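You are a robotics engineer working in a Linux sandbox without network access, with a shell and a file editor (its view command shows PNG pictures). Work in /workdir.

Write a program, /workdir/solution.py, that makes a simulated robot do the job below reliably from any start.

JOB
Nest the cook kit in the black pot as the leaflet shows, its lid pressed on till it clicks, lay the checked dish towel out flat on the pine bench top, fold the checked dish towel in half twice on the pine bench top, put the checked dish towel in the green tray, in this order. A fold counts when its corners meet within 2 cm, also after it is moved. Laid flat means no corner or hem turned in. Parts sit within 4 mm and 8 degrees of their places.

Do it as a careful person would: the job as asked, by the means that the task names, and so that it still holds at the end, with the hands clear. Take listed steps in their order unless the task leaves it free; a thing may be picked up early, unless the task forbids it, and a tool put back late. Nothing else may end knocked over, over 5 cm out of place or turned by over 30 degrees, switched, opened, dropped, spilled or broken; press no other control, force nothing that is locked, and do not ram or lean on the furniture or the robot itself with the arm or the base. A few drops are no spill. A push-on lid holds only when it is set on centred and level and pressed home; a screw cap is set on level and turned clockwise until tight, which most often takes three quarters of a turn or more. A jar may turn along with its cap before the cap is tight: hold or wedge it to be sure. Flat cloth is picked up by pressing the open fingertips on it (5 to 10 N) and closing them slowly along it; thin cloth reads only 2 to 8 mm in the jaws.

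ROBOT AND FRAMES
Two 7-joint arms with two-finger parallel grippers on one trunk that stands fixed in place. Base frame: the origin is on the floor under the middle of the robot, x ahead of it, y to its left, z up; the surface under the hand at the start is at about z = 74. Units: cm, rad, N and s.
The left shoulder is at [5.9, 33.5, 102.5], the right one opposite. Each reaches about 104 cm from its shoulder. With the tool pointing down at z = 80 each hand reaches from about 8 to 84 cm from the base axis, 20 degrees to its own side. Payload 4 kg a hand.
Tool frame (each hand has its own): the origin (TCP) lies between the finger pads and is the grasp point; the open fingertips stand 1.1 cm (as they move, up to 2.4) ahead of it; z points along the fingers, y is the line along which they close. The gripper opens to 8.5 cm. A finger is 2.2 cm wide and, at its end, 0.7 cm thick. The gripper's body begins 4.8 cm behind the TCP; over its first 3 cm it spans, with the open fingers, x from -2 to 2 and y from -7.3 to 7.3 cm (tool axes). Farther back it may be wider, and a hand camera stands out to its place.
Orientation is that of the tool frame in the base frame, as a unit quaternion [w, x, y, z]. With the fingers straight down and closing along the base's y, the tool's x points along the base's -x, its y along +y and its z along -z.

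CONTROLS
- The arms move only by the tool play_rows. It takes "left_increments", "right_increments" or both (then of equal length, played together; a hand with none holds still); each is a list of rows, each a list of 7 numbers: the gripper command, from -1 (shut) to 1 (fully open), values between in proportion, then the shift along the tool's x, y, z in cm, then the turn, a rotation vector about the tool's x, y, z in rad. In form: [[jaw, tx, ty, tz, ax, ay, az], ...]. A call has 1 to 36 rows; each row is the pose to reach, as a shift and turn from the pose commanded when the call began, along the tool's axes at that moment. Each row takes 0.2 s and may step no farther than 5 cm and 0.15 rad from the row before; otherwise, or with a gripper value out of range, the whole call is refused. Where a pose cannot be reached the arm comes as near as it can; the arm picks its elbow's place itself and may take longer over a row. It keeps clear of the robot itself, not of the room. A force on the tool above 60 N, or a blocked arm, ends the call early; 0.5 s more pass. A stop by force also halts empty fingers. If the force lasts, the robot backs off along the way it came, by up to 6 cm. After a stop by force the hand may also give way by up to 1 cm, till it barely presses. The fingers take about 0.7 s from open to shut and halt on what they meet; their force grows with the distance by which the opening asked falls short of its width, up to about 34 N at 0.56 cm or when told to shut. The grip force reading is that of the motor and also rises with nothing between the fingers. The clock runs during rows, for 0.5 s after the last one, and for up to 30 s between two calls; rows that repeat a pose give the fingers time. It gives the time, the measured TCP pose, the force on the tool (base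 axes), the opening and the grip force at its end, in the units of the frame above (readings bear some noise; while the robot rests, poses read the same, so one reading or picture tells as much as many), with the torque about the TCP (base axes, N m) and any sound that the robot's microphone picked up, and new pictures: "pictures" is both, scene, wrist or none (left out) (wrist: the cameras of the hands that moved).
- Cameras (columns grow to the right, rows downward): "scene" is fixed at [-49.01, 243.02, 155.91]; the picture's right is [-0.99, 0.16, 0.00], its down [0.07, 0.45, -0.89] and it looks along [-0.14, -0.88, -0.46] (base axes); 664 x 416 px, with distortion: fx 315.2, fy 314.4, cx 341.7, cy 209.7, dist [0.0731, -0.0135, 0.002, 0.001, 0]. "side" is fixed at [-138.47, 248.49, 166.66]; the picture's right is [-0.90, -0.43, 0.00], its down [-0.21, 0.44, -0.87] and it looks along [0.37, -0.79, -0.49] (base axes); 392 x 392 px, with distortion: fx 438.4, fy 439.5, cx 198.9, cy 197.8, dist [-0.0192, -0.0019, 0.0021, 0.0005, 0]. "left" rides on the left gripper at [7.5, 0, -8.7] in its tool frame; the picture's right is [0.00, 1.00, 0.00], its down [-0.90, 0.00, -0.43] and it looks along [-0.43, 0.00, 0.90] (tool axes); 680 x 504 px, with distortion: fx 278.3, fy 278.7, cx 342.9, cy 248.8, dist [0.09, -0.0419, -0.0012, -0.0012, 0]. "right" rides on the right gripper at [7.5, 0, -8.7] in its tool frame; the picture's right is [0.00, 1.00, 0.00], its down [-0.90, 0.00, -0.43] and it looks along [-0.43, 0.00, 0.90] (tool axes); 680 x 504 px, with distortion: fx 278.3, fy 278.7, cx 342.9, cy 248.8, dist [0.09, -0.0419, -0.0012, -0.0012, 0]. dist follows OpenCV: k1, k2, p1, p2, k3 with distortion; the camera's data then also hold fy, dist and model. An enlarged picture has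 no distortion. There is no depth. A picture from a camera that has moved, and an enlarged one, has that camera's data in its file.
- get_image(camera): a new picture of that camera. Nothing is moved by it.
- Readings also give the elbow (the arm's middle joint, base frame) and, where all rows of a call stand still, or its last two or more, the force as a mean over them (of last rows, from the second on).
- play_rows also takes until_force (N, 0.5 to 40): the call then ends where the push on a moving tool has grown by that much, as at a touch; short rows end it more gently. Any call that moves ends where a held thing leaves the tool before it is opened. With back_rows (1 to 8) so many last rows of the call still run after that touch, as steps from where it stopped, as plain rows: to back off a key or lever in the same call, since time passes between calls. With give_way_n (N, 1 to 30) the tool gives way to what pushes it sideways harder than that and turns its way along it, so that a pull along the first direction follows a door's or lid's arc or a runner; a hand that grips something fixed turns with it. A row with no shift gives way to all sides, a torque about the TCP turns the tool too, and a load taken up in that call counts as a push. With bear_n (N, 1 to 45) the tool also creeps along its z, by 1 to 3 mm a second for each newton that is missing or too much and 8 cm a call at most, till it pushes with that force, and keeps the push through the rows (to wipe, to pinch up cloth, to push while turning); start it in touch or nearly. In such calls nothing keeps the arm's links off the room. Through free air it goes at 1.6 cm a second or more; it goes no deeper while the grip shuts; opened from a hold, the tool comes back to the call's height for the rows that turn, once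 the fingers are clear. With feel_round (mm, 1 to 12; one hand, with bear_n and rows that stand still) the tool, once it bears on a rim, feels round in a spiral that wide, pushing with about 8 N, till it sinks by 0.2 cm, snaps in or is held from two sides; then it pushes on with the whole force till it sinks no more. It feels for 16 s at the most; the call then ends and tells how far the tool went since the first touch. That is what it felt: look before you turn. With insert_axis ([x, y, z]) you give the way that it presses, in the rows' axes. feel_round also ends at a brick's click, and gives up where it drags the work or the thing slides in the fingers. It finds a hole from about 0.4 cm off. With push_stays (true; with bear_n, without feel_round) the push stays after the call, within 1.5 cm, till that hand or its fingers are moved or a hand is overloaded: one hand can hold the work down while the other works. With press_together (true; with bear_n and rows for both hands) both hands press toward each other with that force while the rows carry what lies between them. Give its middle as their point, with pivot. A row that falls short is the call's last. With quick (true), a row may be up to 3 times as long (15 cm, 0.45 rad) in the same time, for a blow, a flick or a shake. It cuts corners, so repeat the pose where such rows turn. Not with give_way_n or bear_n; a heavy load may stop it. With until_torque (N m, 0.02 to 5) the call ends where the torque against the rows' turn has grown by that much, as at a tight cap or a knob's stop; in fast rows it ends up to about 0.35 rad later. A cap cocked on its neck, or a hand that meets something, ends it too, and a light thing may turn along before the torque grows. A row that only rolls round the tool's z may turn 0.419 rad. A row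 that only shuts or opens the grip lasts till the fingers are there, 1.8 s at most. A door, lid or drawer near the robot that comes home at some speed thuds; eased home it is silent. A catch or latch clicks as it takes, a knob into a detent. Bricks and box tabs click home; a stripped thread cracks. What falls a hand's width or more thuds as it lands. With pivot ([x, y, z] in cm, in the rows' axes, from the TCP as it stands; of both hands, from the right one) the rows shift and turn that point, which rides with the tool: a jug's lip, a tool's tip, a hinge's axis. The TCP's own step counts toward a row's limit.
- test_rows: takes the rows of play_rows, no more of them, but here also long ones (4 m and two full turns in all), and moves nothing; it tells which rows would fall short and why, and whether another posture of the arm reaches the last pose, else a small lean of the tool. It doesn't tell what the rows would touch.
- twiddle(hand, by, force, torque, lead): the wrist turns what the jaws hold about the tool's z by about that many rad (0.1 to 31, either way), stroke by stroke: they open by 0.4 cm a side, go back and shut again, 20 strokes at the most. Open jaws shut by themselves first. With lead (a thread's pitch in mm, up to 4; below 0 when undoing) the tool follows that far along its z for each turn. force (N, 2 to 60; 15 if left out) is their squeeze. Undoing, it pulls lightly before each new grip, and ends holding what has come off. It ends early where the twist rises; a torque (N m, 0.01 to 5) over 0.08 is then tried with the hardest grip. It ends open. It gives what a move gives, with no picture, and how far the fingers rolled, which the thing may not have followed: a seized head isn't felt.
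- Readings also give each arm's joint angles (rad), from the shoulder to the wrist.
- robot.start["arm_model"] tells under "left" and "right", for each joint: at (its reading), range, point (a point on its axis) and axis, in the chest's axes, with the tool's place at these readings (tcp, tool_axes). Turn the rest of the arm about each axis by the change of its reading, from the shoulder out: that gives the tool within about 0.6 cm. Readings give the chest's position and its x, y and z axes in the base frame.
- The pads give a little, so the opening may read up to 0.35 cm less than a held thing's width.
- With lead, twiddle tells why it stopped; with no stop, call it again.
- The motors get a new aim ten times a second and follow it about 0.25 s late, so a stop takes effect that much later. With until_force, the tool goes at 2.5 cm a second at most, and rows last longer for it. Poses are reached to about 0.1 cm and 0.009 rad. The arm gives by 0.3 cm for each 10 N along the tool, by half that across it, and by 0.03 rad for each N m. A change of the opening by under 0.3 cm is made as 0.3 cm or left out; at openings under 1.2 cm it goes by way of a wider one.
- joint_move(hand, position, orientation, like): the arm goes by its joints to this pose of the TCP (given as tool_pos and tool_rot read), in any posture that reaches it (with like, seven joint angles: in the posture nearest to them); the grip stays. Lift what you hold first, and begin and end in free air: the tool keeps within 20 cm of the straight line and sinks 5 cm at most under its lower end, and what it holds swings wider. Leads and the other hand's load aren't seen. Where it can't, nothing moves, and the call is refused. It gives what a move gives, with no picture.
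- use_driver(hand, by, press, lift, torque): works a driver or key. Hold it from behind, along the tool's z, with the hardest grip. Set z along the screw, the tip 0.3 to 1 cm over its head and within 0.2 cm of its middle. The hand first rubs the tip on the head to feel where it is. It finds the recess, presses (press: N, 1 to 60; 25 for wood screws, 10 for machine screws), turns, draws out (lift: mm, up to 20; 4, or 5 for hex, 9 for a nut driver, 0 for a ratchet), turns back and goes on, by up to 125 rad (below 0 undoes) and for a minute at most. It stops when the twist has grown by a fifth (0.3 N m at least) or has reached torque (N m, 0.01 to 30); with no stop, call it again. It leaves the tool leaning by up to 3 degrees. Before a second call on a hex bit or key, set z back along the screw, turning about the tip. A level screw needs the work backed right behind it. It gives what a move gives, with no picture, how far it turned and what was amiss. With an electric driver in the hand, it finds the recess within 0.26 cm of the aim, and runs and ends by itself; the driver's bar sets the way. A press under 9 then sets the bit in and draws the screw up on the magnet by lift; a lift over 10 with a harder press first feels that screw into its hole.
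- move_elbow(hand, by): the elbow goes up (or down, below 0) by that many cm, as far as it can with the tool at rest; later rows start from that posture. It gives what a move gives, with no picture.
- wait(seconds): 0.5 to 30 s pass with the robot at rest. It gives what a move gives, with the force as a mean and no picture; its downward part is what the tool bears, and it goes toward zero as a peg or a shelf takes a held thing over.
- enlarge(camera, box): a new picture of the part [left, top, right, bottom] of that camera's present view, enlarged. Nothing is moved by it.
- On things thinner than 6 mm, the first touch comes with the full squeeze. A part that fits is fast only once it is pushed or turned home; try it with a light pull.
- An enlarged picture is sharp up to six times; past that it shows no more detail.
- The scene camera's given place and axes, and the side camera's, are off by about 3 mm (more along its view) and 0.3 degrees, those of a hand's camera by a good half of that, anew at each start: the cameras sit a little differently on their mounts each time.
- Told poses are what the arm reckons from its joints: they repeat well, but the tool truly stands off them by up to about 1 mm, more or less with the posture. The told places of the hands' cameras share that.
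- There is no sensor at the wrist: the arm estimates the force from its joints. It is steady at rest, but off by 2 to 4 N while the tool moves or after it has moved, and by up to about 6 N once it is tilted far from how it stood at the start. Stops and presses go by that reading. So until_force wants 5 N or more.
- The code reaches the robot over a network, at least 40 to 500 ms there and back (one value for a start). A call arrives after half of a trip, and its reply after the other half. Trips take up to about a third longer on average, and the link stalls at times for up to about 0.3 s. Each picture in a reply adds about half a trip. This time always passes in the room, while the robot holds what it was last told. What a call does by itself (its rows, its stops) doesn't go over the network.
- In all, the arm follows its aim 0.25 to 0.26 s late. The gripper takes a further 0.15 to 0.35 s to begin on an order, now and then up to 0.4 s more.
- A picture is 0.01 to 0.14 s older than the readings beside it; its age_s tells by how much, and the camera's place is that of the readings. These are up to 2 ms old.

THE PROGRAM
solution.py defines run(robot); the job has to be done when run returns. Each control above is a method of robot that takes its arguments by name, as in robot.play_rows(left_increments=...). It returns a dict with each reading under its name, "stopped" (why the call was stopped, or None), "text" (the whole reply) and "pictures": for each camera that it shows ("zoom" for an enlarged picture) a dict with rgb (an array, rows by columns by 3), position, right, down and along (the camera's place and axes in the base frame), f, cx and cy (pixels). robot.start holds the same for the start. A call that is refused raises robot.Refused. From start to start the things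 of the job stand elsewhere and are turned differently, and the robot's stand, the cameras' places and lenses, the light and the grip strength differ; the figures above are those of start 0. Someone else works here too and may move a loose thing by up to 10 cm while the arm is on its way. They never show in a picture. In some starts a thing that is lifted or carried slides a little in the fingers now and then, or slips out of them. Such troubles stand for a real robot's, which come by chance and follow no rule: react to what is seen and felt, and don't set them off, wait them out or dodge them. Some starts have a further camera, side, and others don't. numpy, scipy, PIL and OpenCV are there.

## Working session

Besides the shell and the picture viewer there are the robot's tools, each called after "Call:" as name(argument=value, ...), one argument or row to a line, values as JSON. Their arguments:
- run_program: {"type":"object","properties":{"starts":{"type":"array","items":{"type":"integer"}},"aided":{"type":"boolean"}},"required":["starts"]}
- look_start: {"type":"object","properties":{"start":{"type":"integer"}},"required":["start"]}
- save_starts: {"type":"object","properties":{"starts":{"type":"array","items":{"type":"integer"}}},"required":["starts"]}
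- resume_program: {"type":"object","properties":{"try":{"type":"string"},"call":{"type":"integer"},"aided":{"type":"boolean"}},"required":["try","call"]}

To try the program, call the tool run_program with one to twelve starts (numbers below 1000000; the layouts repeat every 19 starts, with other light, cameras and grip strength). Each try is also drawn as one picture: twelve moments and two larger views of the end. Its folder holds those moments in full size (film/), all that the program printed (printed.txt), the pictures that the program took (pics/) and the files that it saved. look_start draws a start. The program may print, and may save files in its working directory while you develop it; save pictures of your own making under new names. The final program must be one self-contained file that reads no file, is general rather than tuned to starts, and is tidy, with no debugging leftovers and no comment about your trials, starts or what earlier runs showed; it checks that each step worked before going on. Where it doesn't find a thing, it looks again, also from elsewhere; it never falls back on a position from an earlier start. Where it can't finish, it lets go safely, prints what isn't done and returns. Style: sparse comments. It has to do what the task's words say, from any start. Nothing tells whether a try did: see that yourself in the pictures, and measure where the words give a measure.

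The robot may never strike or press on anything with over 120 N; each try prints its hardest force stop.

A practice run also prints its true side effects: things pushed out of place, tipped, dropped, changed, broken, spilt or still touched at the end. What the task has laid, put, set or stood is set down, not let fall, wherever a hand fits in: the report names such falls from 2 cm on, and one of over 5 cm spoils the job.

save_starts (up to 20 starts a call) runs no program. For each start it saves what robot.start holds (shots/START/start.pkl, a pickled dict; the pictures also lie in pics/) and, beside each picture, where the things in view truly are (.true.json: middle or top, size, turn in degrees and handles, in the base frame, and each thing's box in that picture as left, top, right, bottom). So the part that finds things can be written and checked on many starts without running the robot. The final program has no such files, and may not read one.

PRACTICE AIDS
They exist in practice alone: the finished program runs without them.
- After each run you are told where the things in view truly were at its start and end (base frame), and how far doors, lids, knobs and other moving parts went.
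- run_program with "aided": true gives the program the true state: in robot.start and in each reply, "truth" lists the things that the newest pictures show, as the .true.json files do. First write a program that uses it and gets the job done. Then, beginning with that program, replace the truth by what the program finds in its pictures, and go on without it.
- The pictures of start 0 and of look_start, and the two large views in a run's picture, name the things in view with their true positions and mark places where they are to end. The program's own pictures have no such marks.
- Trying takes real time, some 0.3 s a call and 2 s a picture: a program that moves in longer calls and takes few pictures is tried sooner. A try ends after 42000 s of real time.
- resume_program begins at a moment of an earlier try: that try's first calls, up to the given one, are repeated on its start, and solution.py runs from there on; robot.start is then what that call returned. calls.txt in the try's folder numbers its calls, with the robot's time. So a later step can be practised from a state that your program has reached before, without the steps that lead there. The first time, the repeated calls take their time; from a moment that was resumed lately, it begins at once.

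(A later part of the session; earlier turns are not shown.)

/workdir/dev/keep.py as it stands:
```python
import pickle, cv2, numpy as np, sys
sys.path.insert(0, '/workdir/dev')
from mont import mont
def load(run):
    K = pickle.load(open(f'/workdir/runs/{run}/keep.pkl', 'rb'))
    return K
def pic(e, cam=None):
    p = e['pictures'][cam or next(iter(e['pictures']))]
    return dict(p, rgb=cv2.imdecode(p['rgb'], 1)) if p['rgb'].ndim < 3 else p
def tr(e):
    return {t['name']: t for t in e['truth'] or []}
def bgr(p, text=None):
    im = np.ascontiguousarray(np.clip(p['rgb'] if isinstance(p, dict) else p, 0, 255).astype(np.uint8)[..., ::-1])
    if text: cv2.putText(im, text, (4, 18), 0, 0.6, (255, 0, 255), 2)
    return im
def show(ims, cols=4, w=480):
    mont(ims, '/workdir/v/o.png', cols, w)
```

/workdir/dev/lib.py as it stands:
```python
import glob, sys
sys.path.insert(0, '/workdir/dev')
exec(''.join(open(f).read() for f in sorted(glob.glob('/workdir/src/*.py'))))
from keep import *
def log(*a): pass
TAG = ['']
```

```bash
cd /workdir; sed -n 281,540p src/g_towel.py; cat dev/lg.sh; ls runs | tail -20; nproc
```

```text
        self.approach(poses)
        self.fingers.press(poses, 3)
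        arms.both({hand: arms.pose(hand).shifted(*SIDE[hand] * way * (0.3 + 0.5 * lack)) for hand in HANDS}, step=0.3, bear_n=3)
        self.fingers.withdraw(HANDS)

    # ------------------------------------------------------------ folding

    def line_pinches(self, ends, gap):
        """Pinches at the two ends of a line, both ridges along it."""
        left, right = sorted(ends, key=lambda end: -end @ heading(0.75 * np.pi))
        ridge, span = angle_of(left - right), norm(left - right)
        return {hand: Pinch(end, ridge, gap, None, 0.15, float(self.fingers.splay(hand, 0.0, span)[0]))
                for hand, end in zip(HANDS, (left, right))}

    def flatten_crease(self, hand, onward):
        """Let go of a standing crease and tip it over."""
        self.arms.jaws([hand], [2.0] * 2)
        self.arms.move(hand, self.arms.pose(hand).shifted(*onward * 2.6), step=0.7)
        self.fingers.withdraw([hand])

    def fold_first(self, cloth, lattice):
        """Lift the towel by its middle line and draw it on askew, so that one corner juts over the bench's edge.

        The left hand keeps its end of the crease.
        """
        TAG[0] = 'fold1'
        arms, fingers, edge, onward = self.arms, self.fingers, self.bench.edge, heading(self.SKEW)
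        self.take(cloth, self.line_pinches([sheet_fit(lattice, (column, 5))[0] for column in (0, 8)], pick('gap1', [4.0, 4.8])))
        here, high = fingers.line(), BENCH + SIZE[1] / 2 + 2
        end = vec(edge - self.OVERHANG + onward @ (SIZE[1] / 2 - 1.5, SIZE[0] / 2), self.left_limit - 22.5)

        def line(back, z, turn=0.0):
            return Line(at(end - back * onward, z), np.pi / 2 + turn, here.span)

        off = (end[0] - edge + 3) / onward[0]
        fingers.carry(here._replace(middle=at(here.middle, high)), line(off - 15, high), line(off, high), step=2.5)
        arms.pause(0.8)
        fingers.carry(line(off, high - 7), *[line(back, BENCH + rise, self.SKEW) for back, rise in ((7, 4), (1, 1.5), (0, 0.8))], step=1.5)
        self.layers = 2
        self.flatten_crease('right', onward)

    def halved(self):
        """The corner that juts out, if the towel lies in two neat layers."""
        TAG[0] = 'halved'
        cloth = self.cloth('right', self.bench.look('right', vec(self.bench.edge + 10, self.left_limit - 27), 112))
        lattice = facing(cloth.lattice())
        folds('fold1')
        if lattice.shape[0] != CHECKS[0] or lattice.shape[1] < 5 or np.isnan(lattice[:, :4, 0]).sum() > 4:
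            raise Upset('not halved')
        juts = [cloth.jut(lattice[:, 1:3]), cloth.jut(lattice[::-1, :2]), cloth.jut(lattice.swapaxes(0, 1))]
        log('RESULT juts', juts)
        place, right, onward = sheet_fit(lattice, (0, 0.5))
        tip = place - unit(right) * (PITCH / 2 + juts[0]) - onward
        if max(juts) > 1.5 or not 1.8 < self.bench.edge - tip[0] < 5:
            raise Upset('not halved')
        return Corner(tip, (unit(lattice[-2, 1] - lattice[1, 1]), unit(onward)), 0.0)

    def scoop(self, corner, thinnest):
        """Slip a finger under all layers of a jutting corner and grip them; returns how far from the near hem."""
        arms, onward, way, bite = self.arms, corner.hems[1], heading(self.SKEW - np.pi / 2), self.BITE
        for attempt in range(3):
            inset = (self.bench.edge - 1.4 - 0.3 * attempt - corner.tip[0] - way[0] * bite) / onward[0]
            low = 0.5 * attempt - 4.2

            def pose(depth, rise, gap=OPEN, out=0.0, lean=0.8 - 0.07 * attempt):
                lower_tip = at(corner.tip + onward * inset + way * depth - (out, 0), BENCH + rise)
                return finger_pose(lower_tip, np.pi + self.SKEW, gap, way * lean)

            arms.move('right', within_reach('right', pose(0, 12, lean=0.3)), pose(-1.2, 1), step=3.0)
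            if arms.move('right', pose(-1.2, low), pose(bite, low), step=0.6, until_force=8):
                arms.move('right', pose(-1.5, -1), pose(-1.5, 3), step=1.0)
                continue
            lifting = [pose(bite - 0.9 * t ** 2, low - (low + 0.5) * t, OPEN - 2.5 * t, 0.4 * t ** 2) for t in np.arange(1, 7) / 6]
            closing = [pose(bite - 0.9 + t, 1.6 * t - 0.5, 6 - 6 * t, 0.4 - 0.4 * t) for t in np.minimum(np.arange(1, 12) / 7, 1)]
            arms.play({'right': lifting + closing})
            log('RESULT corner grip', inset, arms.width('right'), arms.squeeze('right'), arms.last['right_elbow'])
            if arms.width('right') > thinnest:
                return inset
            break
        raise Upset('missed')

    def pat_down(self, tip, outward, level):
        """Brush a curled corner outward and press it flat."""
        arms = self.arms
        yaw = wrap(angle_of(outward), easy_yaw('right', tip), np.pi)

        def pose(inset, rise):
            return tip_pose('right', at(tip - outward * inset, level + rise), yaw, 0.0)

        arms.move('right', pose(4.5, 6), pose(4.5, 1.5), step=2.0)
        arms.move('right', pose(1.3, 1.1), pose(1.1, -0.3), step=0.5, until_force=7)
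        self.fingers.withdraw(['right'])

    def resting_corner(self, near):
        """The near right corner of the half that lies on the bench, seen past the half that is held up."""
        TAG[0] = 'rest'
        cloth = self.cloth('right', self.arms.look('right'), near + vec(5, 3), 14)
        lattice = facing(cloth.lattice())[::-1]
        if min(lattice.shape[:2]) < 2:
            raise Upset('not in view')
        place, left, onward = sheet_fit(lattice, (0, 0))
        found = np.flatnonzero(np.isfinite(lattice[0, :, 0]))
        onward = unit(lattice[0, found[-1]] - lattice[0, found[0]]) if len(found) > 2 else unit(onward)
        jut = cloth.jut(lattice[:, :2])
        log('RESULT rest', lattice.shape[:2], jut, place - near)
        return Corner(place - unit(left) * (PITCH / 2 + jut) - onward * PITCH / 2, (across(onward), onward), 0.0)

    def fold_second(self):
        """Turn the left half over like a page, by its corner and by its end of the crease."""
        arms, fingers = self.arms, self.fingers
        corner = self.halved()
        inset = self.scoop(corner, 0.19)
        onward = corner.hems[1]
        span = (fingers.tip('left') - fingers.tip('right'))[:2] @ onward
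        spin = arms.pose('left').yaw - angle_of(onward)

        def hands(place, rise, onward, lean, turned, step=1.5):
            """The right fingertips at this place, and the left ones along the hem from it."""
            yaw, left = angle_of(onward), across(onward)
            far = place + onward * span
            return {'right': tip_pose('right', at(place, BENCH + rise), yaw + np.pi, 0.0, -left * lean),
                    'left': tip_pose('left', at(far, BENCH + rise - 0.2), yaw + spin + 2.9 * turned, 0.0)}

        def turn(*legs, step=1.5):
            fingers.check(HANDS, arms.both(*legs, step=step))

        square, fold = vec(1, 0), vec(self.bench.edge + 5.5, self.left_limit - 6)
        turn(hands(fingers.tip('right')[:2] + vec(2, 0), 8, onward, 0.7, 0.1), hands(fold + vec(0, 3), 16, square, 0.5, 0.3),
             hands(fold - vec(0, 7), 15.5, square, 0.1, 0.45))
        rest = self.resting_corner(fold - vec(inset - 1, 20))
        (left, onward) = rest.hems
        end = rest.tip + onward * inset + left * 2.6
        log('RESULT aim', rest.tip, onward, 'true', corners_now()[np.argsort(corners_now()[:, 2])[:2], :2])
        turn(hands(end + 10 * left, 12, onward, 0.0, 0.55), hands(end + 6 * left, 8, onward, -0.3, 0.75), hands(end + 2 * left, 3.6, onward, -0.7, 0.95),
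             hands(end, 1.6, onward, -0.7, 1.0), step=1.0)
        self.flatten_crease('left', onward)
        here = arms.pose('right')
        arms.play({'right': [finger_pose(fingers.tip('right'), here.yaw, gap, here.lean) for gap in (1.0, 2.0, 2.0, 2.0)]})
        arms.move('right', arms.pose('right').shifted(*-3 * left), step=0.7)
        fingers.withdraw(['right'], 5)
        quad('released')
        self.pat_down(rest.tip, -unit(left + onward), BENCH)
        self.layers = 4

    def quartered(self, cloth):
        quad('quartered'); log('  outline', cloth.outline()[2])
        return abs(cloth.outline()[2] - SIZE / 2).max() < 4

    def inspect(self, cloth):
        middle, onward, (depth, width) = cloth.outline()
        onward = onward * np.sign(onward @ (1, 1))
        stack = middle - onward * (depth / 2 - 2) + across(onward) * (width / 2 - 2)
        TAG[0] = 'stack'
        self.bench.look('right', stack, 96)
        self.arms.look('right', (170, 30, 510, 282))

    # ------------------------------------------------------------ into the tray

    @staticmethod
    def loose_corner(cloth, toward):
        """The corner of the quartered towel where its four corners meet, which lies this way from its middle."""
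        lattice = cloth.lattice()
        log('  loose', lattice.shape[:2], np.isfinite(lattice[..., 0]).sum())
        if lattice.shape[0] < 4 or lattice.shape[1] < 5:
            raise Upset('not quartered')
        _, *steps = sheet_fit(lattice, (1.5, 2))
        place, short, long = sheet_fit(lattice[::-int(np.sign(steps[0] @ toward)), ::-int(np.sign(steps[1] @ toward))], (0.5, 0.5))
        return Corner(place - short - long, (unit(short), unit(long)), 0.0)

    def slide(self, corner, tip, long):
        """Press on the middle of the quartered towel and slide it, its loose corners to `tip`, its long hem along `long`."""
        arms = self.arms
        turn = wrap(angle_of(long) - angle_of(corner.hems[1]))
        middles = corner.tip + SIZE / 4 @ corner.hems, tip + SIZE / 4 @ (across(long), long)
        start = pinch_pose('right', middles[0], least_twisted('right', angle_of(corner.hems[0]), [(middles[0], turn / 2)]), OPEN, [], 0.0)
        self.approach({'right': start})
        self.fingers.press({'right': start}, 5)
        here = arms.pose('right')
        shift = middles[1] - middles[0]
        turned = here.shifted(0.3 * shift[0], shift[1]).but(yaw=here.yaw + turn)
        arms.play(arms.paths([{'right': turned}, {'right': turned.shifted(0.7 * shift[0])}], 0.7, 0.08), bear_n=5)
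        self.fingers.withdraw(['right'])

    def stow(self, cloth):
        """Take the towel by its four corners at the bench's edge and draw it into the tray along the tray's diagonal."""
        TAG[0] = 'stow'
        arms, fingers, tray = self.arms, self.fingers, self.bench.tray
        corner, goal = self.loose_corner(cloth, vec(-1, -1)), vec(self.bench.edge - 2.7, self.left_limit - 12)
        for _ in range(3):
            self.slide(corner, goal, heading(self.SKEW / 2 - np.pi / 2))
            corner = self.loose_corner(self.cloth('right', self.bench.look('right', goal + vec(10, -9), 108)), vec(-1, 1))
            quad('slid'); log('  tip', corner.tip, goal, corner.hems[1])
            if abs(corner.tip[0] - goal[0]) < 0.6:
                break
        self.scoop(corner._replace(hems=corner.hems[::-1]), 0.3)
        quad('gripped')
        way, tip = heading(-np.pi / 4), fingers.tip('right')[:2]

        def pose(place, rise, lean, yaw=1.25 * np.pi):
            return tip_pose('right', at(place, TRAY_FLOOR + rise), yaw, 0.0, lean)

        # With this lean the towel's diagonal hangs straight down, and its wings stay spread.
        hanging = -0.62 * across(way)
        fingers.check(['right'], arms.move('right', pose(tip + 2 * way, 9, vec(-0.2, -0.75), np.pi + 0.4), pose(tip + 8 * way, 19, vec(-0.4, -0.55)),
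                                           pose(tip + 12 * way, 32, hanging), pose(tray.centre - 23 * way, 32, hanging), step=2.5))
        arms.pause(0.8)
        side('hang', at(fingers.tip('right'), 90), 26)
        stations = (-23, 28.5, hanging), (-9, 25, hanging), (6, 10, hanging), (12, 3, (-0.35, -0.1), 1.45 * np.pi), (12.5, 1.2, (-0.4, 0), 1.5 * np.pi)
        fingers.check(['right'], arms.move('right', *[pose(tray.centre + ahead * way, *rest) for ahead, *rest in stations], step=1.5))
        quad('laid'); closeups(arms)
        here = arms.pose('right')
        arms.play({'right': [finger_pose(fingers.tip('right'), here.yaw, gap, here.lean) for gap in (1.2, 1.8, 1.8, 1.8)]})
        arms.move('right', arms.pose('right').shifted(x=2.5, z=0.3), step=0.7, until_force=8)
        fingers.withdraw(['right'])

    def run(self):
        self.park()
        self.bench.bring_tray(LANE)
        tries, pulls = 0, 0
        for _ in range(40):
            TAG[0] = 'state'
            cloth = self.look() if self.layers == 1 else self.look(vec(self.bench.edge + 15, self.left_limit - 19), 112)
            lattice = cloth.lattice()
            log('  sees', lattice.shape[:2], np.isfinite(lattice[..., 0]).sum())
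            try:
                if self.layers == 4 and self.quartered(cloth):
                    self.inspect(cloth)
                    self.bench.bring_tray(min(LANE, self.bench.board + 39))
                    TAG[0] = 'before'
                    self.stow(self.look(cloth.outline()[0], 112))
                    TAG[0] = 'stowed'
                    view = self.bench.look('right', self.bench.tray.centre, 112) if not self.park() else None
                    quad('stowed')
                    self.inspect(self.cloth('right', view, self.bench.tray.centre, 15))
                    self.bench.return_tray()
                    self.look(self.bench.tray.centre, 112); quad('final')
                    return
                elif self.lies_flat(cloth, lattice, tries):
                    shape('flat'); log('  lack', self.diagonals(lattice)[1])
                    if pulls < 2 and self.diagonals(lattice)[1] > 0.7:
                        pulls += 1
                        self.pull_square(lattice)
                    else:
                        self.calibrate_both()
                        self.fold_first(cloth, lattice)
                        self.fold_second()
                else:
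                    self.layers, pulls = 1, 0
                    tries += 1
                    if tries > 7: break
                    self.lay_out(cloth, lattice, tries - 1)
            except Upset as upset:
                log('UPSET', upset)
                self.put_down()
        raise Failed('the towel is not folded')
cd /workdir; R=${1:-$(ls runs | tail -1)}; cat runs/$R*/log.txt | sed 's/^\[\([0-9]*\)[^]]*\] */\1 /; s/RESULT //; s/, /,/g' | grep -v "${2:-zzzz}" | cut -c1-170
101_start120
102_start120
103_start120
104_start124
104_start125
104_start126
104_start127
104_start128
104_start129
104_start130
104_start131
104_start132
104_start133
104_start134
104_start135
105_start132
106_start132
107_start132
108_start132
109_start124
2
```

```bash
cd /workdir; for s in 124 125 126 127 128 129 130 131 132 133 134 135; do echo "== $s"; cat runs/104_start$s/log.txt | sed 's/^\[\([0-9]*\) \([0-9]*\)s[^]]*\] */\2 /; s/RESULT //; s/, /,/g' | grep -E " lay [01] |UPSET|span|kit|fold1|quartered|faults|pick|Error|Failed" | grep -v "^[0-9]* lay [01] [-0-9.]* [0-9][0-9]\.[0-9]* " | cut -c1-110; done
```

```text
== 124
142 kit FAILED the can stove is not nested
246 span 47.62
313 lay 1 1 back 0.53 top 3.3 32.4 11.9 38.1 34.3
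392 span 49.58
458 lay 0 1 back 0.84 top 3.2 32.9 32.9 42.7 34.0
468 faults 32 8 [0.17,0.31,0.11,0.11]
549 lay 1 1.00 back 0.93 top 2.3 35.8 34.4 42.6 34.3
557 faults 19 6 [0.37,0.1,0.09,0.11]
607 lay 1 1.00 back 0.98 top 1.9 42.0 35.2 42.7 34.4
615 faults 0 0 [0.1,0.1,0.1,0.1]
649 pick gap1 4.00
696 fold1 bottom-top L [-0.2,1.3,-0.8] R [0.2,-0.9,-1.3]
739 quartered max 2.8 [[0.0,-1.3,0.2],[-0.6,0.8,0.2],[-0.3,-0.8,-1.0],[0.7,1.4,0.5]] at [36.7,-24.0,1.0] top 3
== 125
214 kit ok
308 span 49.76
373 lay 0 1 plain 0.95 top 1.9 42.2 33.3 38.1 34.7
381 faults 4 1 [0.12,0.11,0.37,0.09]
460 lay 1 1.00 plain 0.93 top 2.0 38.9 35.4 43.0 34.5
467 faults 28 9 [0.1,0.12,0.37,0.17]
498 UPSET stopped in row 20 (left hand): the held thing left the tool; the commanded pose is now the measured 
597 span 43.23
644 span 49.68
713 lay 0 1 plain 0.86 top 2.4 36.2 33.5 42.3 26.4
722 faults 28 7 [0.43,0.43,0.31,0.08]
790 span 49.70
856 lay 0 1 plain 0.86 top 3.0 37.0 31.7 42.6 35.6
864 faults 24 5 [0.49,0.1,0.31,0.09]
895 UPSET stopped in row 2 (right hand): the held thing left the tool; the commanded pose is now the measured 
985 span 27.87
1033 span 37.59
1081 span 49.76
1143 lay 1 1 back 0.97 top 2.3 42.3 34.2 41.7 34.9
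1151 faults 0 0 [0.17,0.12,0.1,0.09]
1186 pick gap1 4.80
1228 fold1 bottom-top L [-0.1,0.6,-2.2] R [0.6,0.4,-0.4]
1270 quartered max 1.2 [[-0.0,-0.1,0.6],[0.4,0.0,-0.5],[-0.1,-0.1,-0.1],[-0.3,0.0,0.0]] at [26.2,-21.8,1.0] to
== 126
192 kit ok
289 span 49.73
365 lay 1 1 back 0.98 top 1.1 43.2 35.0 42.9 35.0
374 faults 0 0 [0.1,0.09,0.12,0.1]
395 faults 0 0 [0.11,0.08,0.11,0.09]
426 pick gap1 4.80
465 fold1 bottom-top L [0.0,0.1,-0.4] R [0.6,-0.1,-0.4]
505 quartered max 2.1 [[-0.5,0.4,-0.5],[0.0,-0.5,-0.4],[0.5,-0.2,1.2],[0.0,0.1,-0.5]] at [30.1,-22.0,0.6] top 
== 127
248 kit ok
364 span 49.50
441 lay 1 1 back 0.88 top 2.7 43.3 22.3 41.3 35.4
450 faults 19 5 [0.08,0.12,0.49,0.1]
483 UPSET stopped in row 21 (left hand): the held thing left the tool; the commanded pose is now the measured 
590 span 44.11
640 span 49.73
706 lay 0 1 back 0.84 top 2.6 42.6 23.7 40.5 33.6
771 lay 1 1.00 back 0.97 top 1.2 42.9 35.0 41.9 34.1
780 faults 1 0 [0.12,0.31,0.11,0.1]
864 span 49.79
935 lay 0 1 plain 0.86 top 1.8 42.8 23.4 42.6 33.4
1001 lay 1 1.00 back 0.99 top 1.2 43.3 35.2 42.3 34.9
1009 faults 1 0 [0.1,0.31,0.09,0.1]
1068 lay 1 1.00 plain 0.98 top 1.3 43.2 35.2 42.3 34.6
1076 faults 0 0 [0.11,0.18,0.09,0.09]
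1100 faults 0 0 [0.1,0.17,0.1,0.1]
1137 pick gap1 4.80
1188 fold1 bottom-top L [0.3,-0.6,-0.7] R [0.8,-0.7,-0.2]
1235 quartered max 1.5 [[0.4,-0.1,-0.4],[-0.1,0.3,0.5],[-0.1,-0.8,0.2],[-0.2,0.6,-0.2]] at [25.8,-21.8,0.5] to
== 128
188 kit ok
284 span 45.86
365 lay 0 1 plain 0.92 top 1.8 37.1 32.4 43.2 34.9
374 faults 18 6 [0.37,0.1,0.09,0.11]
422 lay 1 1.00 back 0.94 top 1.6 36.8 34.9 42.9 34.9
430 faults 18 6 [0.37,0.09,0.11,0.09]
479 lay 1 1.00 plain 0.94 top 1.7 36.8 34.8 42.8 35.0
486 faults 17 6 [0.37,0.09,0.1,0.1]
573 lay 1 1.00 plain 0.93 top 1.7 36.4 34.7 43.0 34.8
580 faults 21 7 [0.37,0.08,0.19,0.11]
611 UPSET None
686 span 40.25
730 span 49.70
785 lay 0 1 plain 0.92 top 1.2 39.5 33.8 41.6 35.5
832 lay 1 1.00 plain 0.94 top 1.2 39.8 33.6 42.0 35.3
    raise Failed('the towel is not folded')
<run_path>.Failed: the towel is not folded
== 129
292 kit ok
393 span 49.77
456 lay 0 1 back 0.82 top 3.1 43.5 31.7 33.0 35.8
463 faults 37 9 [0.49,0.09,0.1,0.11]
535 lay 1 1.00 back 0.96 top 1.5 41.5 34.8 43.4 34.5
542 faults 1 0 [0.14,0.09,0.31,0.19]
565 UPSET None
655 span 49.16
711 lay 1 1 back 0.87 top 2.0 42.1 29.8 43.1 34.7
718 faults 19 4 [0.13,0.1,0.43,0.31]
786 span 49.80
844 lay 1 1 back 0.95 top 1.4 43.1 32.4 43.2 35.4
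852 faults 4 1 [0.12,0.11,0.37,0.1]
928 lay 0 1.00 plain 0.98 top 1.0 43.3 34.7 43.0 35.2
935 faults 0 0 [0.1,0.14,0.11,0.12]
955 faults 0 0 [0.13,0.13,0.1,0.11]
987 pick gap1 4.00
1029 fold1 bottom-top L [0.3,0.7,-0.5] R [0.1,0.3,-0.1]
1067 quartered max 2.7 [[-0.6,-0.1,-0.8],[0.2,-0.4,0.0],[0.8,0.2,1.5],[-0.5,0.2,-0.8]] at [25.4,-24.8,1.0] top
== 130
255 kit FAILED the can stove is not nested
350 span 49.47
408 lay 1 1 plain 0.94 top 1.4 42.8 32.0 43.1 35.3
416 faults 12 3 [0.09,0.09,0.22,0.13]
444 UPSET stopped in row 21 (right hand): the held thing left the tool; the commanded pose is now the measured
546 span 40.36
599 span 49.67
662 lay 1 1 plain 0.97 top 1.7 43.2 32.5 43.0 34.9
670 faults 8 3 [0.14,0.08,0.15,0.12]
697 UPSET stopped in row 21 (right hand): the held thing left the tool; the commanded pose is now the measured
777 span 30.51
820 span 42.89
869 span 49.76
952 lay 1 1 plain 0.91 top 2.4 42.6 29.0 42.6 35.4
960 faults 25 7 [0.11,0.09,0.37,0.11]
979 UPSET stopped in row 3 (right hand): the held thing left the tool; the commanded pose is now the measured 
1054 UPSET not in view
    raise Failed('the towel is not folded')
<run_path>.Failed: the towel is not folded
== 131
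124 kit FAILED the pot is not found
    raise Failed('the tray is not found')
<run_path>.Failed: the tray is not found
== 132
212 kit ok
310 span 49.46
372 lay 1 1 back 0.97 top 1.4 42.3 34.0 42.6 34.3
380 faults 0 0 [0.1,0.09,0.12,0.16]
402 faults 0 0 [0.1,0.09,0.12,0.16]
423 faults 0 0 [0.1,0.09,0.11,0.16]
456 pick gap1 4.80
502 fold1 bottom-top L [0.5,0.5,-0.9] R [0.0,0.0,-0.2]
543 quartered max 2.8 [[-0.8,0.0,-0.7],[0.4,-0.5,0.0],[1.1,0.4,1.4],[-0.6,0.1,-0.8]] at [26.2,-22.2,0.9] top 2
== 133
186 kit ok
278 span 39.33
320 span 40.75
363 span 43.23
366 UPSET tangled
448 span 36.39
503 span 37.77
554 span 40.10
558 UPSET tangled
650 span 40.00
700 UPSET stopped in row 2 (left hand): the held thing left the tool; the commanded pose is now the measured o
818 span 49.43
880 lay 0 1 back 0.95 top 1.7 43.1 33.3 42.8 32.4
890 faults 3 1 [0.13,0.13,0.09,0.11]
910 faults 5 1 [0.12,0.12,0.07,0.12]
975 span 49.78
1055 lay 1 1 back 0.95 top 1.7 43.2 34.7 42.7 33.1
1062 faults 10 4 [0.1,0.1,0.1,0.07]
1109 lay 1 1.00 back 0.98 top 1.5 42.8 34.8 43.2 34.9
1116 faults 0 0 [0.1,0.11,0.09,0.09]
1136 faults 0 0 [0.1,0.1,0.1,0.07]
1167 pick gap1 4.80
1211 fold1 bottom-top L [0.4,0.4,-0.6] R [0.1,-0.1,-0.3]
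1230 UPSET missed
1321 span 49.61
1407 lay 1 1 back 0.83 top 1.8 41.5 27.7 36.2 32.5
1415 faults 31 8 [0.09,0.37,0.49,0.12]
    raise Failed('the towel is not folded')
<run_path>.Failed: the towel is not folded
== 134
223 kit ok
334 span 45.10
420 lay 0 1 back 0.78 top 2.2 40.9 33.7 41.6 18.0
484 lay 1 1.00 back 0.98 top 1.0 42.8 33.5 41.8 35.1
492 faults 0 0 [0.11,0.08,0.11,0.1]
528 pick gap1 4.00
578 fold1 bottom-top L [0.2,-0.3,-0.2] R [-1.1,-2.2,-1.1]
622 quartered max 2.2 [[-0.1,-0.8,0.7],[0.7,0.7,0.0],[-0.2,-0.1,-1.4],[-0.3,0.2,0.7]] at [31.9,-23.1,1.5] top 
== 135
214 kit ok
321 span 40.56
368 span 42.54
415 span 49.38
471 lay 0 1 back 0.97 top 1.2 41.4 34.3 43.4 34.7
479 faults 3 1 [0.13,0.1,0.14,0.11]
499 faults 0 0 [0.13,0.11,0.13,0.11]
520 faults 0 0 [0.12,0.11,0.12,0.1]
553 pick gap1 4.80
595 fold1 bottom-top L [0.6,-0.6,-0.4] R [0.6,-0.9,0.0]
637 quartered max 2.2 [[0.2,-0.1,-0.6],[0.1,0.2,0.7],[-0.1,-1.0,0.4],[-0.1,1.0,-0.6]] at [36.6,-22.3,0.7] top 
```

```bash
cd /workdir; head -60 runs/104_start131/log.txt | cut -c1-200; diff dev/src_104/b_see.py src/b_see.py; diff dev/src_104/c_kit.py src/c_kit.py; diff dev/src_104/f_bench.py src/f_bench.py; ls dev; cat dev/raw.py
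```

```text
[12 34s p5] locate windscreen ring [0.01, -0.08] 0.70 74.90 0.95
[15 38s p6]   hover [-0.2, 0.19] 0.69 true [-0.01, 0.08] yaw 2.47 [0.0, 0.0]
[20 44s p7]   holds [-0.18, 0.18] 0.42 true [-0.06, 0.06] 0.22
[22 46s p8]   pot [-0.08, 0.08] 0.65 true [-0.08, 0.13]
[24 48s p9]   holds [-0.21, 0.13] 0.48 true [-0.05, 0.02] 0.25
[27 57s p9]   lowered 0.26
[31 62s p10]   inspect pot [0.06, -0.13] part [-0.08, 0.06] 0.77 true [-0.1, 0.0] 0.00 dish [0.0, 0.0] [-21.5, 12.6]
[33 64s p11] locate brass dish [0.05, -0.11] 0.68 74.90 0.93
[36 70s p12]   hover [-0.19, 0.82] 0.19 true [3.05, 2.61] yaw 2.96 [0.0, 0.0]
[39 73s p13] locate brass dish [-1.11, -0.59] 0.23 74.90 0.16
[43 80s p15] locate brass dish [0.05, -0.1] 0.65 74.90 0.92
[46 86s p16]   hover [-0.14, 0.07] 0.56 true [-0.05, 0.1] yaw 2.65 [0.0, 0.0]
[51 92s p17]   holds [-0.25, 0.21] 0.51 true [-0.13, 0.06] 0.12
[53 94s p18]   pot [-0.1, -0.07] 0.37 true [-0.26, -1.04]
[55 96s p19]   holds [-0.44, -0.19] 0.49 true [-0.05, 0.08] 0.09
[56 98s p19]   lowered 7.19
[71 124s p25] RESULT kit FAILED the pot is not found
[73 127s p26] bench 26.75 -27.65 0.90 0.17 pot says [-3.58, -11.7]
[75 135s p26]    !! stopped in row 15 (right hand): the arm was blocked (hand on something outside); the commanded pose is now the measured one
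[76 135s p27]   tray [44.5, -40.8] [29.2, 28.6] 0.00 true [44.6, -40.5, 74.4] -91.00
[78 138s p28]   tray [44.58, -40.58] [28.7, 28.67] -0.87 true [44.6, -40.5, 74.4] -91.00
[81 145s p28]   rim 0.28 36.70
[82 149s p28]    !! stopped in row 17 (right hand): the force on the tool passed its limit at 65 N (the readings are from after the stop); the commanded pose is now the measured one
[85 155s p28]    !! stopped in row 13 (right hand): the arm was blocked (hand on something outside); the commanded pose is now the measured one
[86 155s p29]   tray [43.8, -60.4] [30.8, 28.8] 0.00 true [44.0, -59.1, 74.4] -90.00
[88 157s p30]   tray [43.9, -61.8] [29.0, 33.6] 0.00 true [44.0, -59.1, 74.4] -90.00
[90 158s p31]   tray [43.9, -61.5] [33.0, 29.0] 0.00 true [44.0, -59.1, 74.4] -90.00
[91 160s p31]    !! stopped in row 3 (right hand): the arm was blocked (hand on something outside); the commanded pose is now the measured one
[92 160s p32]   tray [44.0, -59.9] [29.8, 28.8] 0.00 true [44.0, -59.1, 74.4] -90.00
[94 162s p33]   tray [43.9, -61.8] [33.6, 29.0] 0.00 true [44.0, -59.1, 74.4] -90.00
[96 164s p34]   tray [43.6, -65.0] [40.4, 29.6] 0.00 true [44.0, -59.1, 74.4] -90.00
[98 166s p35]   tray [43.9, -60.6] [31.2, 29.0] 0.00 true [44.0, -59.1, 74.4] -90.00
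[98 166s p35] Traceback (most recent call last):
  File "solution.py", line 1747, in run
    body(SPY[0])
    ~~~~^^^^^^^^
  File "solution.py", line 1853, in body
    b.survey(); Towel(a, b).run()
                ~~~~~~~~~~~~~~~^^
  File "solution.py", line 1671, in run
    self.bench.bring_tray(LANE)
    ~~~~~~~~~~~~~~~~~~~~~^^^^^^
  File "solution.py", line 1218, in bring_tray
    self.slide_tray(Tray(self.place(TRAY_SIDE / 2 + 2.5, right + TRAY_SIDE / 2), 0.0))
    ~~~~~~~~~~~~~~~^^^^^^^^^^^^^^^^^^^^^^^^^^^^^^^^^^^^^^^^^^^^^^^^^^^^^^^^^^^^^^^^^^^
  File "solution.py", line 1197, in slide_tray
    self.tray = tray = self.locate_tray(self.tray.centre)
                       ~~~~~~~~~~~~~~~~^^^^^^^^^^^^^^^^^^
  File "solution.py", line 1185, in locate_tray
    raise Failed('the tray is not found')
<run_path>.Failed: the tray is not found

110c110
<         self.slide_tray(Tray(self.place(TRAY_SIDE / 2 + 2.5, right + TRAY_SIDE / 2), 0.0))
---
>         self.slide_tray(Tray(self.place(TRAY_SIDE / 2 + 8.5, right + TRAY_SIDE / 2), 0.0))
a_core_old.py
base0.py
bench.pkl
brief.sh
circ.py
circ2.py
crop.py
dbg.py
fan.py
keep.py
kitdata.py
lg.sh
lib.py
mock.py
mont.py
pics.py
raw.py
res.py
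see.py
shear.py
src_072
src_104
states.py
sub.py
t.py
t_c1.py
t_c2.py
t_c3.py
t_c4.py
t_c5.py
t_c6.py
t_c7.py
t_c8.py
t_e1.py
t_e2.py
t_e3.py
t_e4.py
t_e5.py
t_f2.py
t_f3.py
t_k1.py
t_kit.py
t_p1.py
t_p2.py
t_p3.py
t_p4.py
t_p5.py
t_p6.py
t_p7.py
t_p8.py
t_pinch.py
t_s1.py
t_s2.py
t_s3.py
t_s4.py
t_s5.py
t_s6.py
t_v1.py
t_v2.py
t_v3.py
t_v4.py
t_v5.py
t_w1.py
t_w2.py
t_x1.py
t_y1.py
t_z1.py
tagpics.py
tagsheet.py
tipsel.py
tops.py
truth.py
xlib.py
zooms.py
"""raw.py RUN cols width [indices]"""
exec(open('/workdir/dev/tops.py').read().split("if __name__")[0])
R = sorted(os.listdir('/workdir/runs'))[-1] if sys.argv[1] == '-' else sys.argv[1]
K = load(R); I = eval('[' + sys.argv[4] + ']') if len(sys.argv) > 4 else range(len(K)); w = int(sys.argv[3]); ims = []
for i in I:
    if i < len(K) and K[i]["pictures"] and K[i]["tag"]:
        im = bgr(pic(K[i])); ims.append(label(cv2.resize(im, (w, im.shape[0] * w // im.shape[1]), interpolation=cv2.INTER_AREA), f'{i} {K[i]["tag"]}'))
sheet(ims, int(sys.argv[2]))
```

```bash
cd /workdir; for s in 124 125 126 127 129 132 134 135; do echo "== $s"; grep -B2 -A3 "quartered" runs/104_start$s/log.txt | sed 's/^\[\([0-9]*\) \([0-9]*\)s \([^]]*\)\] */\3 /; s/RESULT //; s/, /,/g' | grep -E "sees|quartered|outline" | cut -c1-150; done; cat dev/fan.py; cat dev/tops.py | head -30; sh dev/lg.sh 108 | tail -30
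```

```text
== 124
p57 sees [4.0,5.0] 13
p57 quartered max 2.8 [[0.0,-1.3,0.2],[-0.6,0.8,0.2],[-0.3,-0.8,-1.0],[0.7,1.4,0.5]] at [36.7,-24.0,1.0] top 3.2
p57 outline [18.08,21.61]
== 125
p84 sees [4.0,5.0] 20
p84 quartered max 1.2 [[-0.0,-0.1,0.6],[0.4,0.0,-0.5],[-0.1,-0.1,-0.1],[-0.3,0.0,0.0]] at [26.2,-21.8,1.0] top 2.5
p84 outline [16.8,21.44]
== 126
p52 sees [4.0,5.0] 20
p52 quartered max 2.1 [[-0.5,0.4,-0.5],[0.0,-0.5,-0.4],[0.5,-0.2,1.2],[0.0,0.1,-0.5]] at [30.1,-22.0,0.6] top 1.9
p52 outline [16.96,21.97]
== 127
p78 sees [4.0,5.0] 20
p78 quartered max 1.5 [[0.4,-0.1,-0.4],[-0.1,0.3,0.5],[-0.1,-0.8,0.2],[-0.2,0.6,-0.2]] at [25.8,-21.8,0.5] top 2.4
p78 outline [17.36,21.48]
== 129
p88 sees [4.0,5.0] 20
p88 quartered max 2.7 [[-0.6,-0.1,-0.8],[0.2,-0.4,0.0],[0.8,0.2,1.5],[-0.5,0.2,-0.8]] at [25.4,-24.8,1.0] top 2.6
p88 outline [17.4,21.59]
== 132
p53 sees [4.0,5.0] 20
p53 quartered max 2.8 [[-0.8,0.0,-0.7],[0.4,-0.5,0.0],[1.1,0.4,1.4],[-0.6,0.1,-0.8]] at [26.2,-22.2,0.9] top 2.3
p53 outline [17.49,21.86]
== 134
p54 sees [4.0,5.0] 20
p54 quartered max 2.2 [[-0.1,-0.8,0.7],[0.7,0.7,0.0],[-0.2,-0.1,-1.4],[-0.3,0.2,0.7]] at [31.9,-23.1,1.5] top 2.2
p54 outline [17.84,21.65]
== 135
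p61 sees [4.0,5.0] 20
p61 quartered max 2.2 [[0.2,-0.1,-0.6],[0.1,0.2,0.7],[-0.1,-1.0,0.4],[-0.1,1.0,-0.6]] at [36.6,-22.3,0.7] top 2.2
p61 outline [17.56,21.23]
exec(open('/workdir/dev/tops.py').read().split("if __name__")[0])
ims=[]
for n in (124,125,126,127,129,132,134,135):
    K=load('104_start%d'%n); pine=pine_colour(View(pic(next(e for e in K if e['tag']=='bench'))))
    I=[i for i,e in enumerate(K) if e['tag']=='stack'][:2]
    for i in I[:1]:
        e=K[i]; C=np.array(tr(e)['checked dish towel']['own_corners']); m=C[:,:2].mean(0)
        cl=Cloth(View(pic(e)),pine,m-8,m+14,OPEN,BENCH+0.7); L=cl.lattice(); toward=vec(-1,-1)
        _,*steps=sheet_fit(L,(0.5,0.5))
        place,a,b=sheet_fit(L[::-int(np.sign(steps[0]@toward)),::-int(np.sign(steps[1]@toward))],(0,0))
        co=Corner(place-PITCH/2*(unit(a)+unit(b)),(unit(a),unit(b)),0)
        rel=-(C[:,:2]-co.tip)@np.array(co.hems).T
        print(n,L.shape[:2],'fan',np.round(cl.fan(co),2),'true max',np.round(rel.max(0),1),'min',np.round(rel.min(0),1),'top',np.round(rel[C[:,2].argmax()],1),'z',np.round(C[:,2]-74,1))
        ims.append(label(top(e,(m[0]-4,m[0]+8,m[1]-4,m[1]+8),0.04),str(n)))
sheet(ims,4)
"""Rectified views of a run's pictures: tops.py RUN [cols] [first] [last] [x0 x1 y0 y1]"""
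import os
exec(open('/workdir/dev/lib.py').read())
def top(e, box=(16, 80, -55, 10), cell=0.2, marks=True):
    cam = next(iter(e['pictures'])); v = View(pic(e, cam))
    g = Grid((box[0], box[2]), (box[1], box[3]), cell)
    c, seen = v.sample(g.points(74.2)); im = bgr(c * seen[..., None])
    for p in tr(e).get('checked dish towel', {}).get('own_corners', []) if marks else []:
        i = g.index(p); cv2.circle(im, (int(i[1]), int(i[0])), 3, (0, 0, 255), 1)
    return np.ascontiguousarray(im[::-1, ::-1])
def sheet(ims, cols, out='/workdir/v/o.png'):
    h = max(i.shape[0] for i in ims); w = max(i.shape[1] for i in ims)
    ims = [np.pad(i, ((0, h - i.shape[0] + 2), (0, w - i.shape[1] + 2), (0, 0))) for i in ims]
    while len(ims) % cols: ims.append(ims[0] * 0)
    cv2.imwrite(out, np.vstack([np.hstack(ims[i:i + cols]) for i in range(0, len(ims), cols)]))
def label(im, text):
    cv2.putText(im, text, (3, 13), 0, 0.45, (255, 0, 255), 1); return im
if __name__ == '__main__':
    A = sys.argv[1:]
    R = sorted(os.listdir('/workdir/runs'))[-1] if A[0] == '-' else A[0]
    K = load(R); lo, hi = (int(A[2]), int(A[3])) if len(A) > 3 else (0, 999)
    box = tuple(map(float, A[4:8])) if len(A) > 7 else (16, 80, -55, 10)
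    cell = float(A[8]) if len(A) > 8 else 0.25
    sheet([label(top(e, box, cell), f'{i} {e["tag"]}') for i, e in enumerate(K) if lo <= i <= hi and e['tag']], int(A[1]))
4 end towel 27,-23,0.2 28,-23,0.7 28,-23,1.4 27,-23,0.1 0.26 top 2.2 sides 0.2 0.9 0.7 1.4
5 end max 1.4 [[-0.3,-0.2,-0.4],[0.3,0.2,0.1],[0.3,0.0,0.8],[-0.3,0.0,-0.5]] at [27.2,-23.1,0.6] top 2.2
5 loose [4.0,5.0] 20
14 loose [4.0,5.0] 20
15 slid max 2.0 [[-0.0,0.2,-0.6],[0.1,-0.3,0.4],[-0.2,-0.2,1.1],[0.2,0.2,-0.8]] at [19.2,-8.2,-0.6] top 2.2
15 tip [18.91,-8.42] [19.05,-8.0] [0.14,-0.99]
18 corner grip 1.02 0.44 25.50 [11.6,0.7,127.0]
19 gripped max 0.5 [[-0.2,0.1,0.1],[0.1,-0.2,-0.1],[-0.2,0.0,0.2],[0.2,0.0,-0.1]] at [19.4,-9.0,2.7] top 2.9
27 laid max 0.6 [[0.0,-0.2,0.2],[-0.1,0.2,-0.2],[0.1,-0.0,0.1],[-0.2,0.1,-0.0]] at [54.4,-63.1,4.0] top 4.2
33 stowed max 1.5 [[-0.2,-0.4,0.2],[0.1,0.2,-0.2],[0.7,-0.0,-0.4],[-0.5,0.3,0.5]] at [56.0,-64.6,0.9] top 3.7
```

```bash
cd /workdir; grep -h "corner grip" runs/104*/log.txt | sed 's/.*grip//' | cut -c1-30 | tr '\n' ';'; echo; grep -h "lowered" runs/104*/log.txt | awk '{print $NF}' | sort -n | tr '\n' ' '; echo; grep -h "  pot \[" runs/104*/log.txt | sed 's/.*pot//' | python3 -c "
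import sys,re,numpy as np
A=np.array([[float(x) for x in re.findall(r'-?\d+\.?\d*',l)] for l in sys.stdin]); print(len(A), np.round(np.percentile(np.hypot(A[:,0],A[:,1]),[50,90,97,100]),2), np.round(np.percentile(A[:,2],[0,3,10,50]),2))"; grep -h pinched runs/104*/log.txt | sed 's/.*pinched//' | grep -o "[0-9]\.[0-9]*/" | sort | uniq -c | awk '{printf "%s:%s ",$2,$1}'; cat dev/lib.py
```

```text
 1.94 0.25 40.70; 1.30 0.29 16.20; 1.78 0.32 13.90; 1.49 0.28 14.50; 1.73 0.31 14.10; 1.65 0.32 10.40; 1.48 0.23 23.90; 1.64 0.28 9.20;
-0.08 -0.06 -0.06 -0.04 -0.03 -0.03 -0.03 -0.03 -0.03 -0.03 -0.01 -0.01 -0.01 -0.00 0.00 0.00 0.00 0.00 0.01 0.01 0.01 0.01 0.02 0.02 0.02 0.02 0.03 0.04 0.05 0.05 0.08 0.08 0.10 0.14 0.15 0.16 0.17 0.17 0.19 0.19 0.22 0.23 0.24 0.26 0.33 1.93 1.95 1.96 1.97 1.97 1.97 1.99 1.99 2.01 2.05 2.05 2.53 7.19 
67 [0.04 0.12 0.27 0.78] [0.37 0.44 0.55 0.65]
0.00/:12 0.05/:2 0.08/:2 0.12/:2 0.13/:1 0.14/:3 0.16/:9 0.17/:5 0.19/:2 0.20/:12 0.21/:9 0.22/:5 0.23/:25 0.24/:40 0.25/:15 0.27/:5 0.28/:21 0.29/:19 0.30/:1 0.31/:6 0.32/:8 0.36/:13 0.37/:1 0.39/:6 0.40/:4 0.44/:7 0.48/:1 0.49/:1 0.52/:1 0.56/:2 0.57/:1 0.59/:1 0.60/:4 0.65/:2 0.68/:1 0.71/:1 0.72/:3 0.73/:2 0.76/:1 0.77/:3 0.80/:2 0.83/:5 0.84/:5 0.88/:1 0.96/:1 0.97/:1 0.99/:4 1.00/:1 1.01/:2 1.03/:1 1.04/:2 1.08/:1 1.09/:2 1.16/:3 1.29/:1 import glob, sys
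sys.path.insert(0, '/workdir/dev')
exec(''.join(open(f).read() for f in sorted(glob.glob('/workdir/src/*.py'))))
from keep import *
def log(*a): pass
TAG = ['']
```

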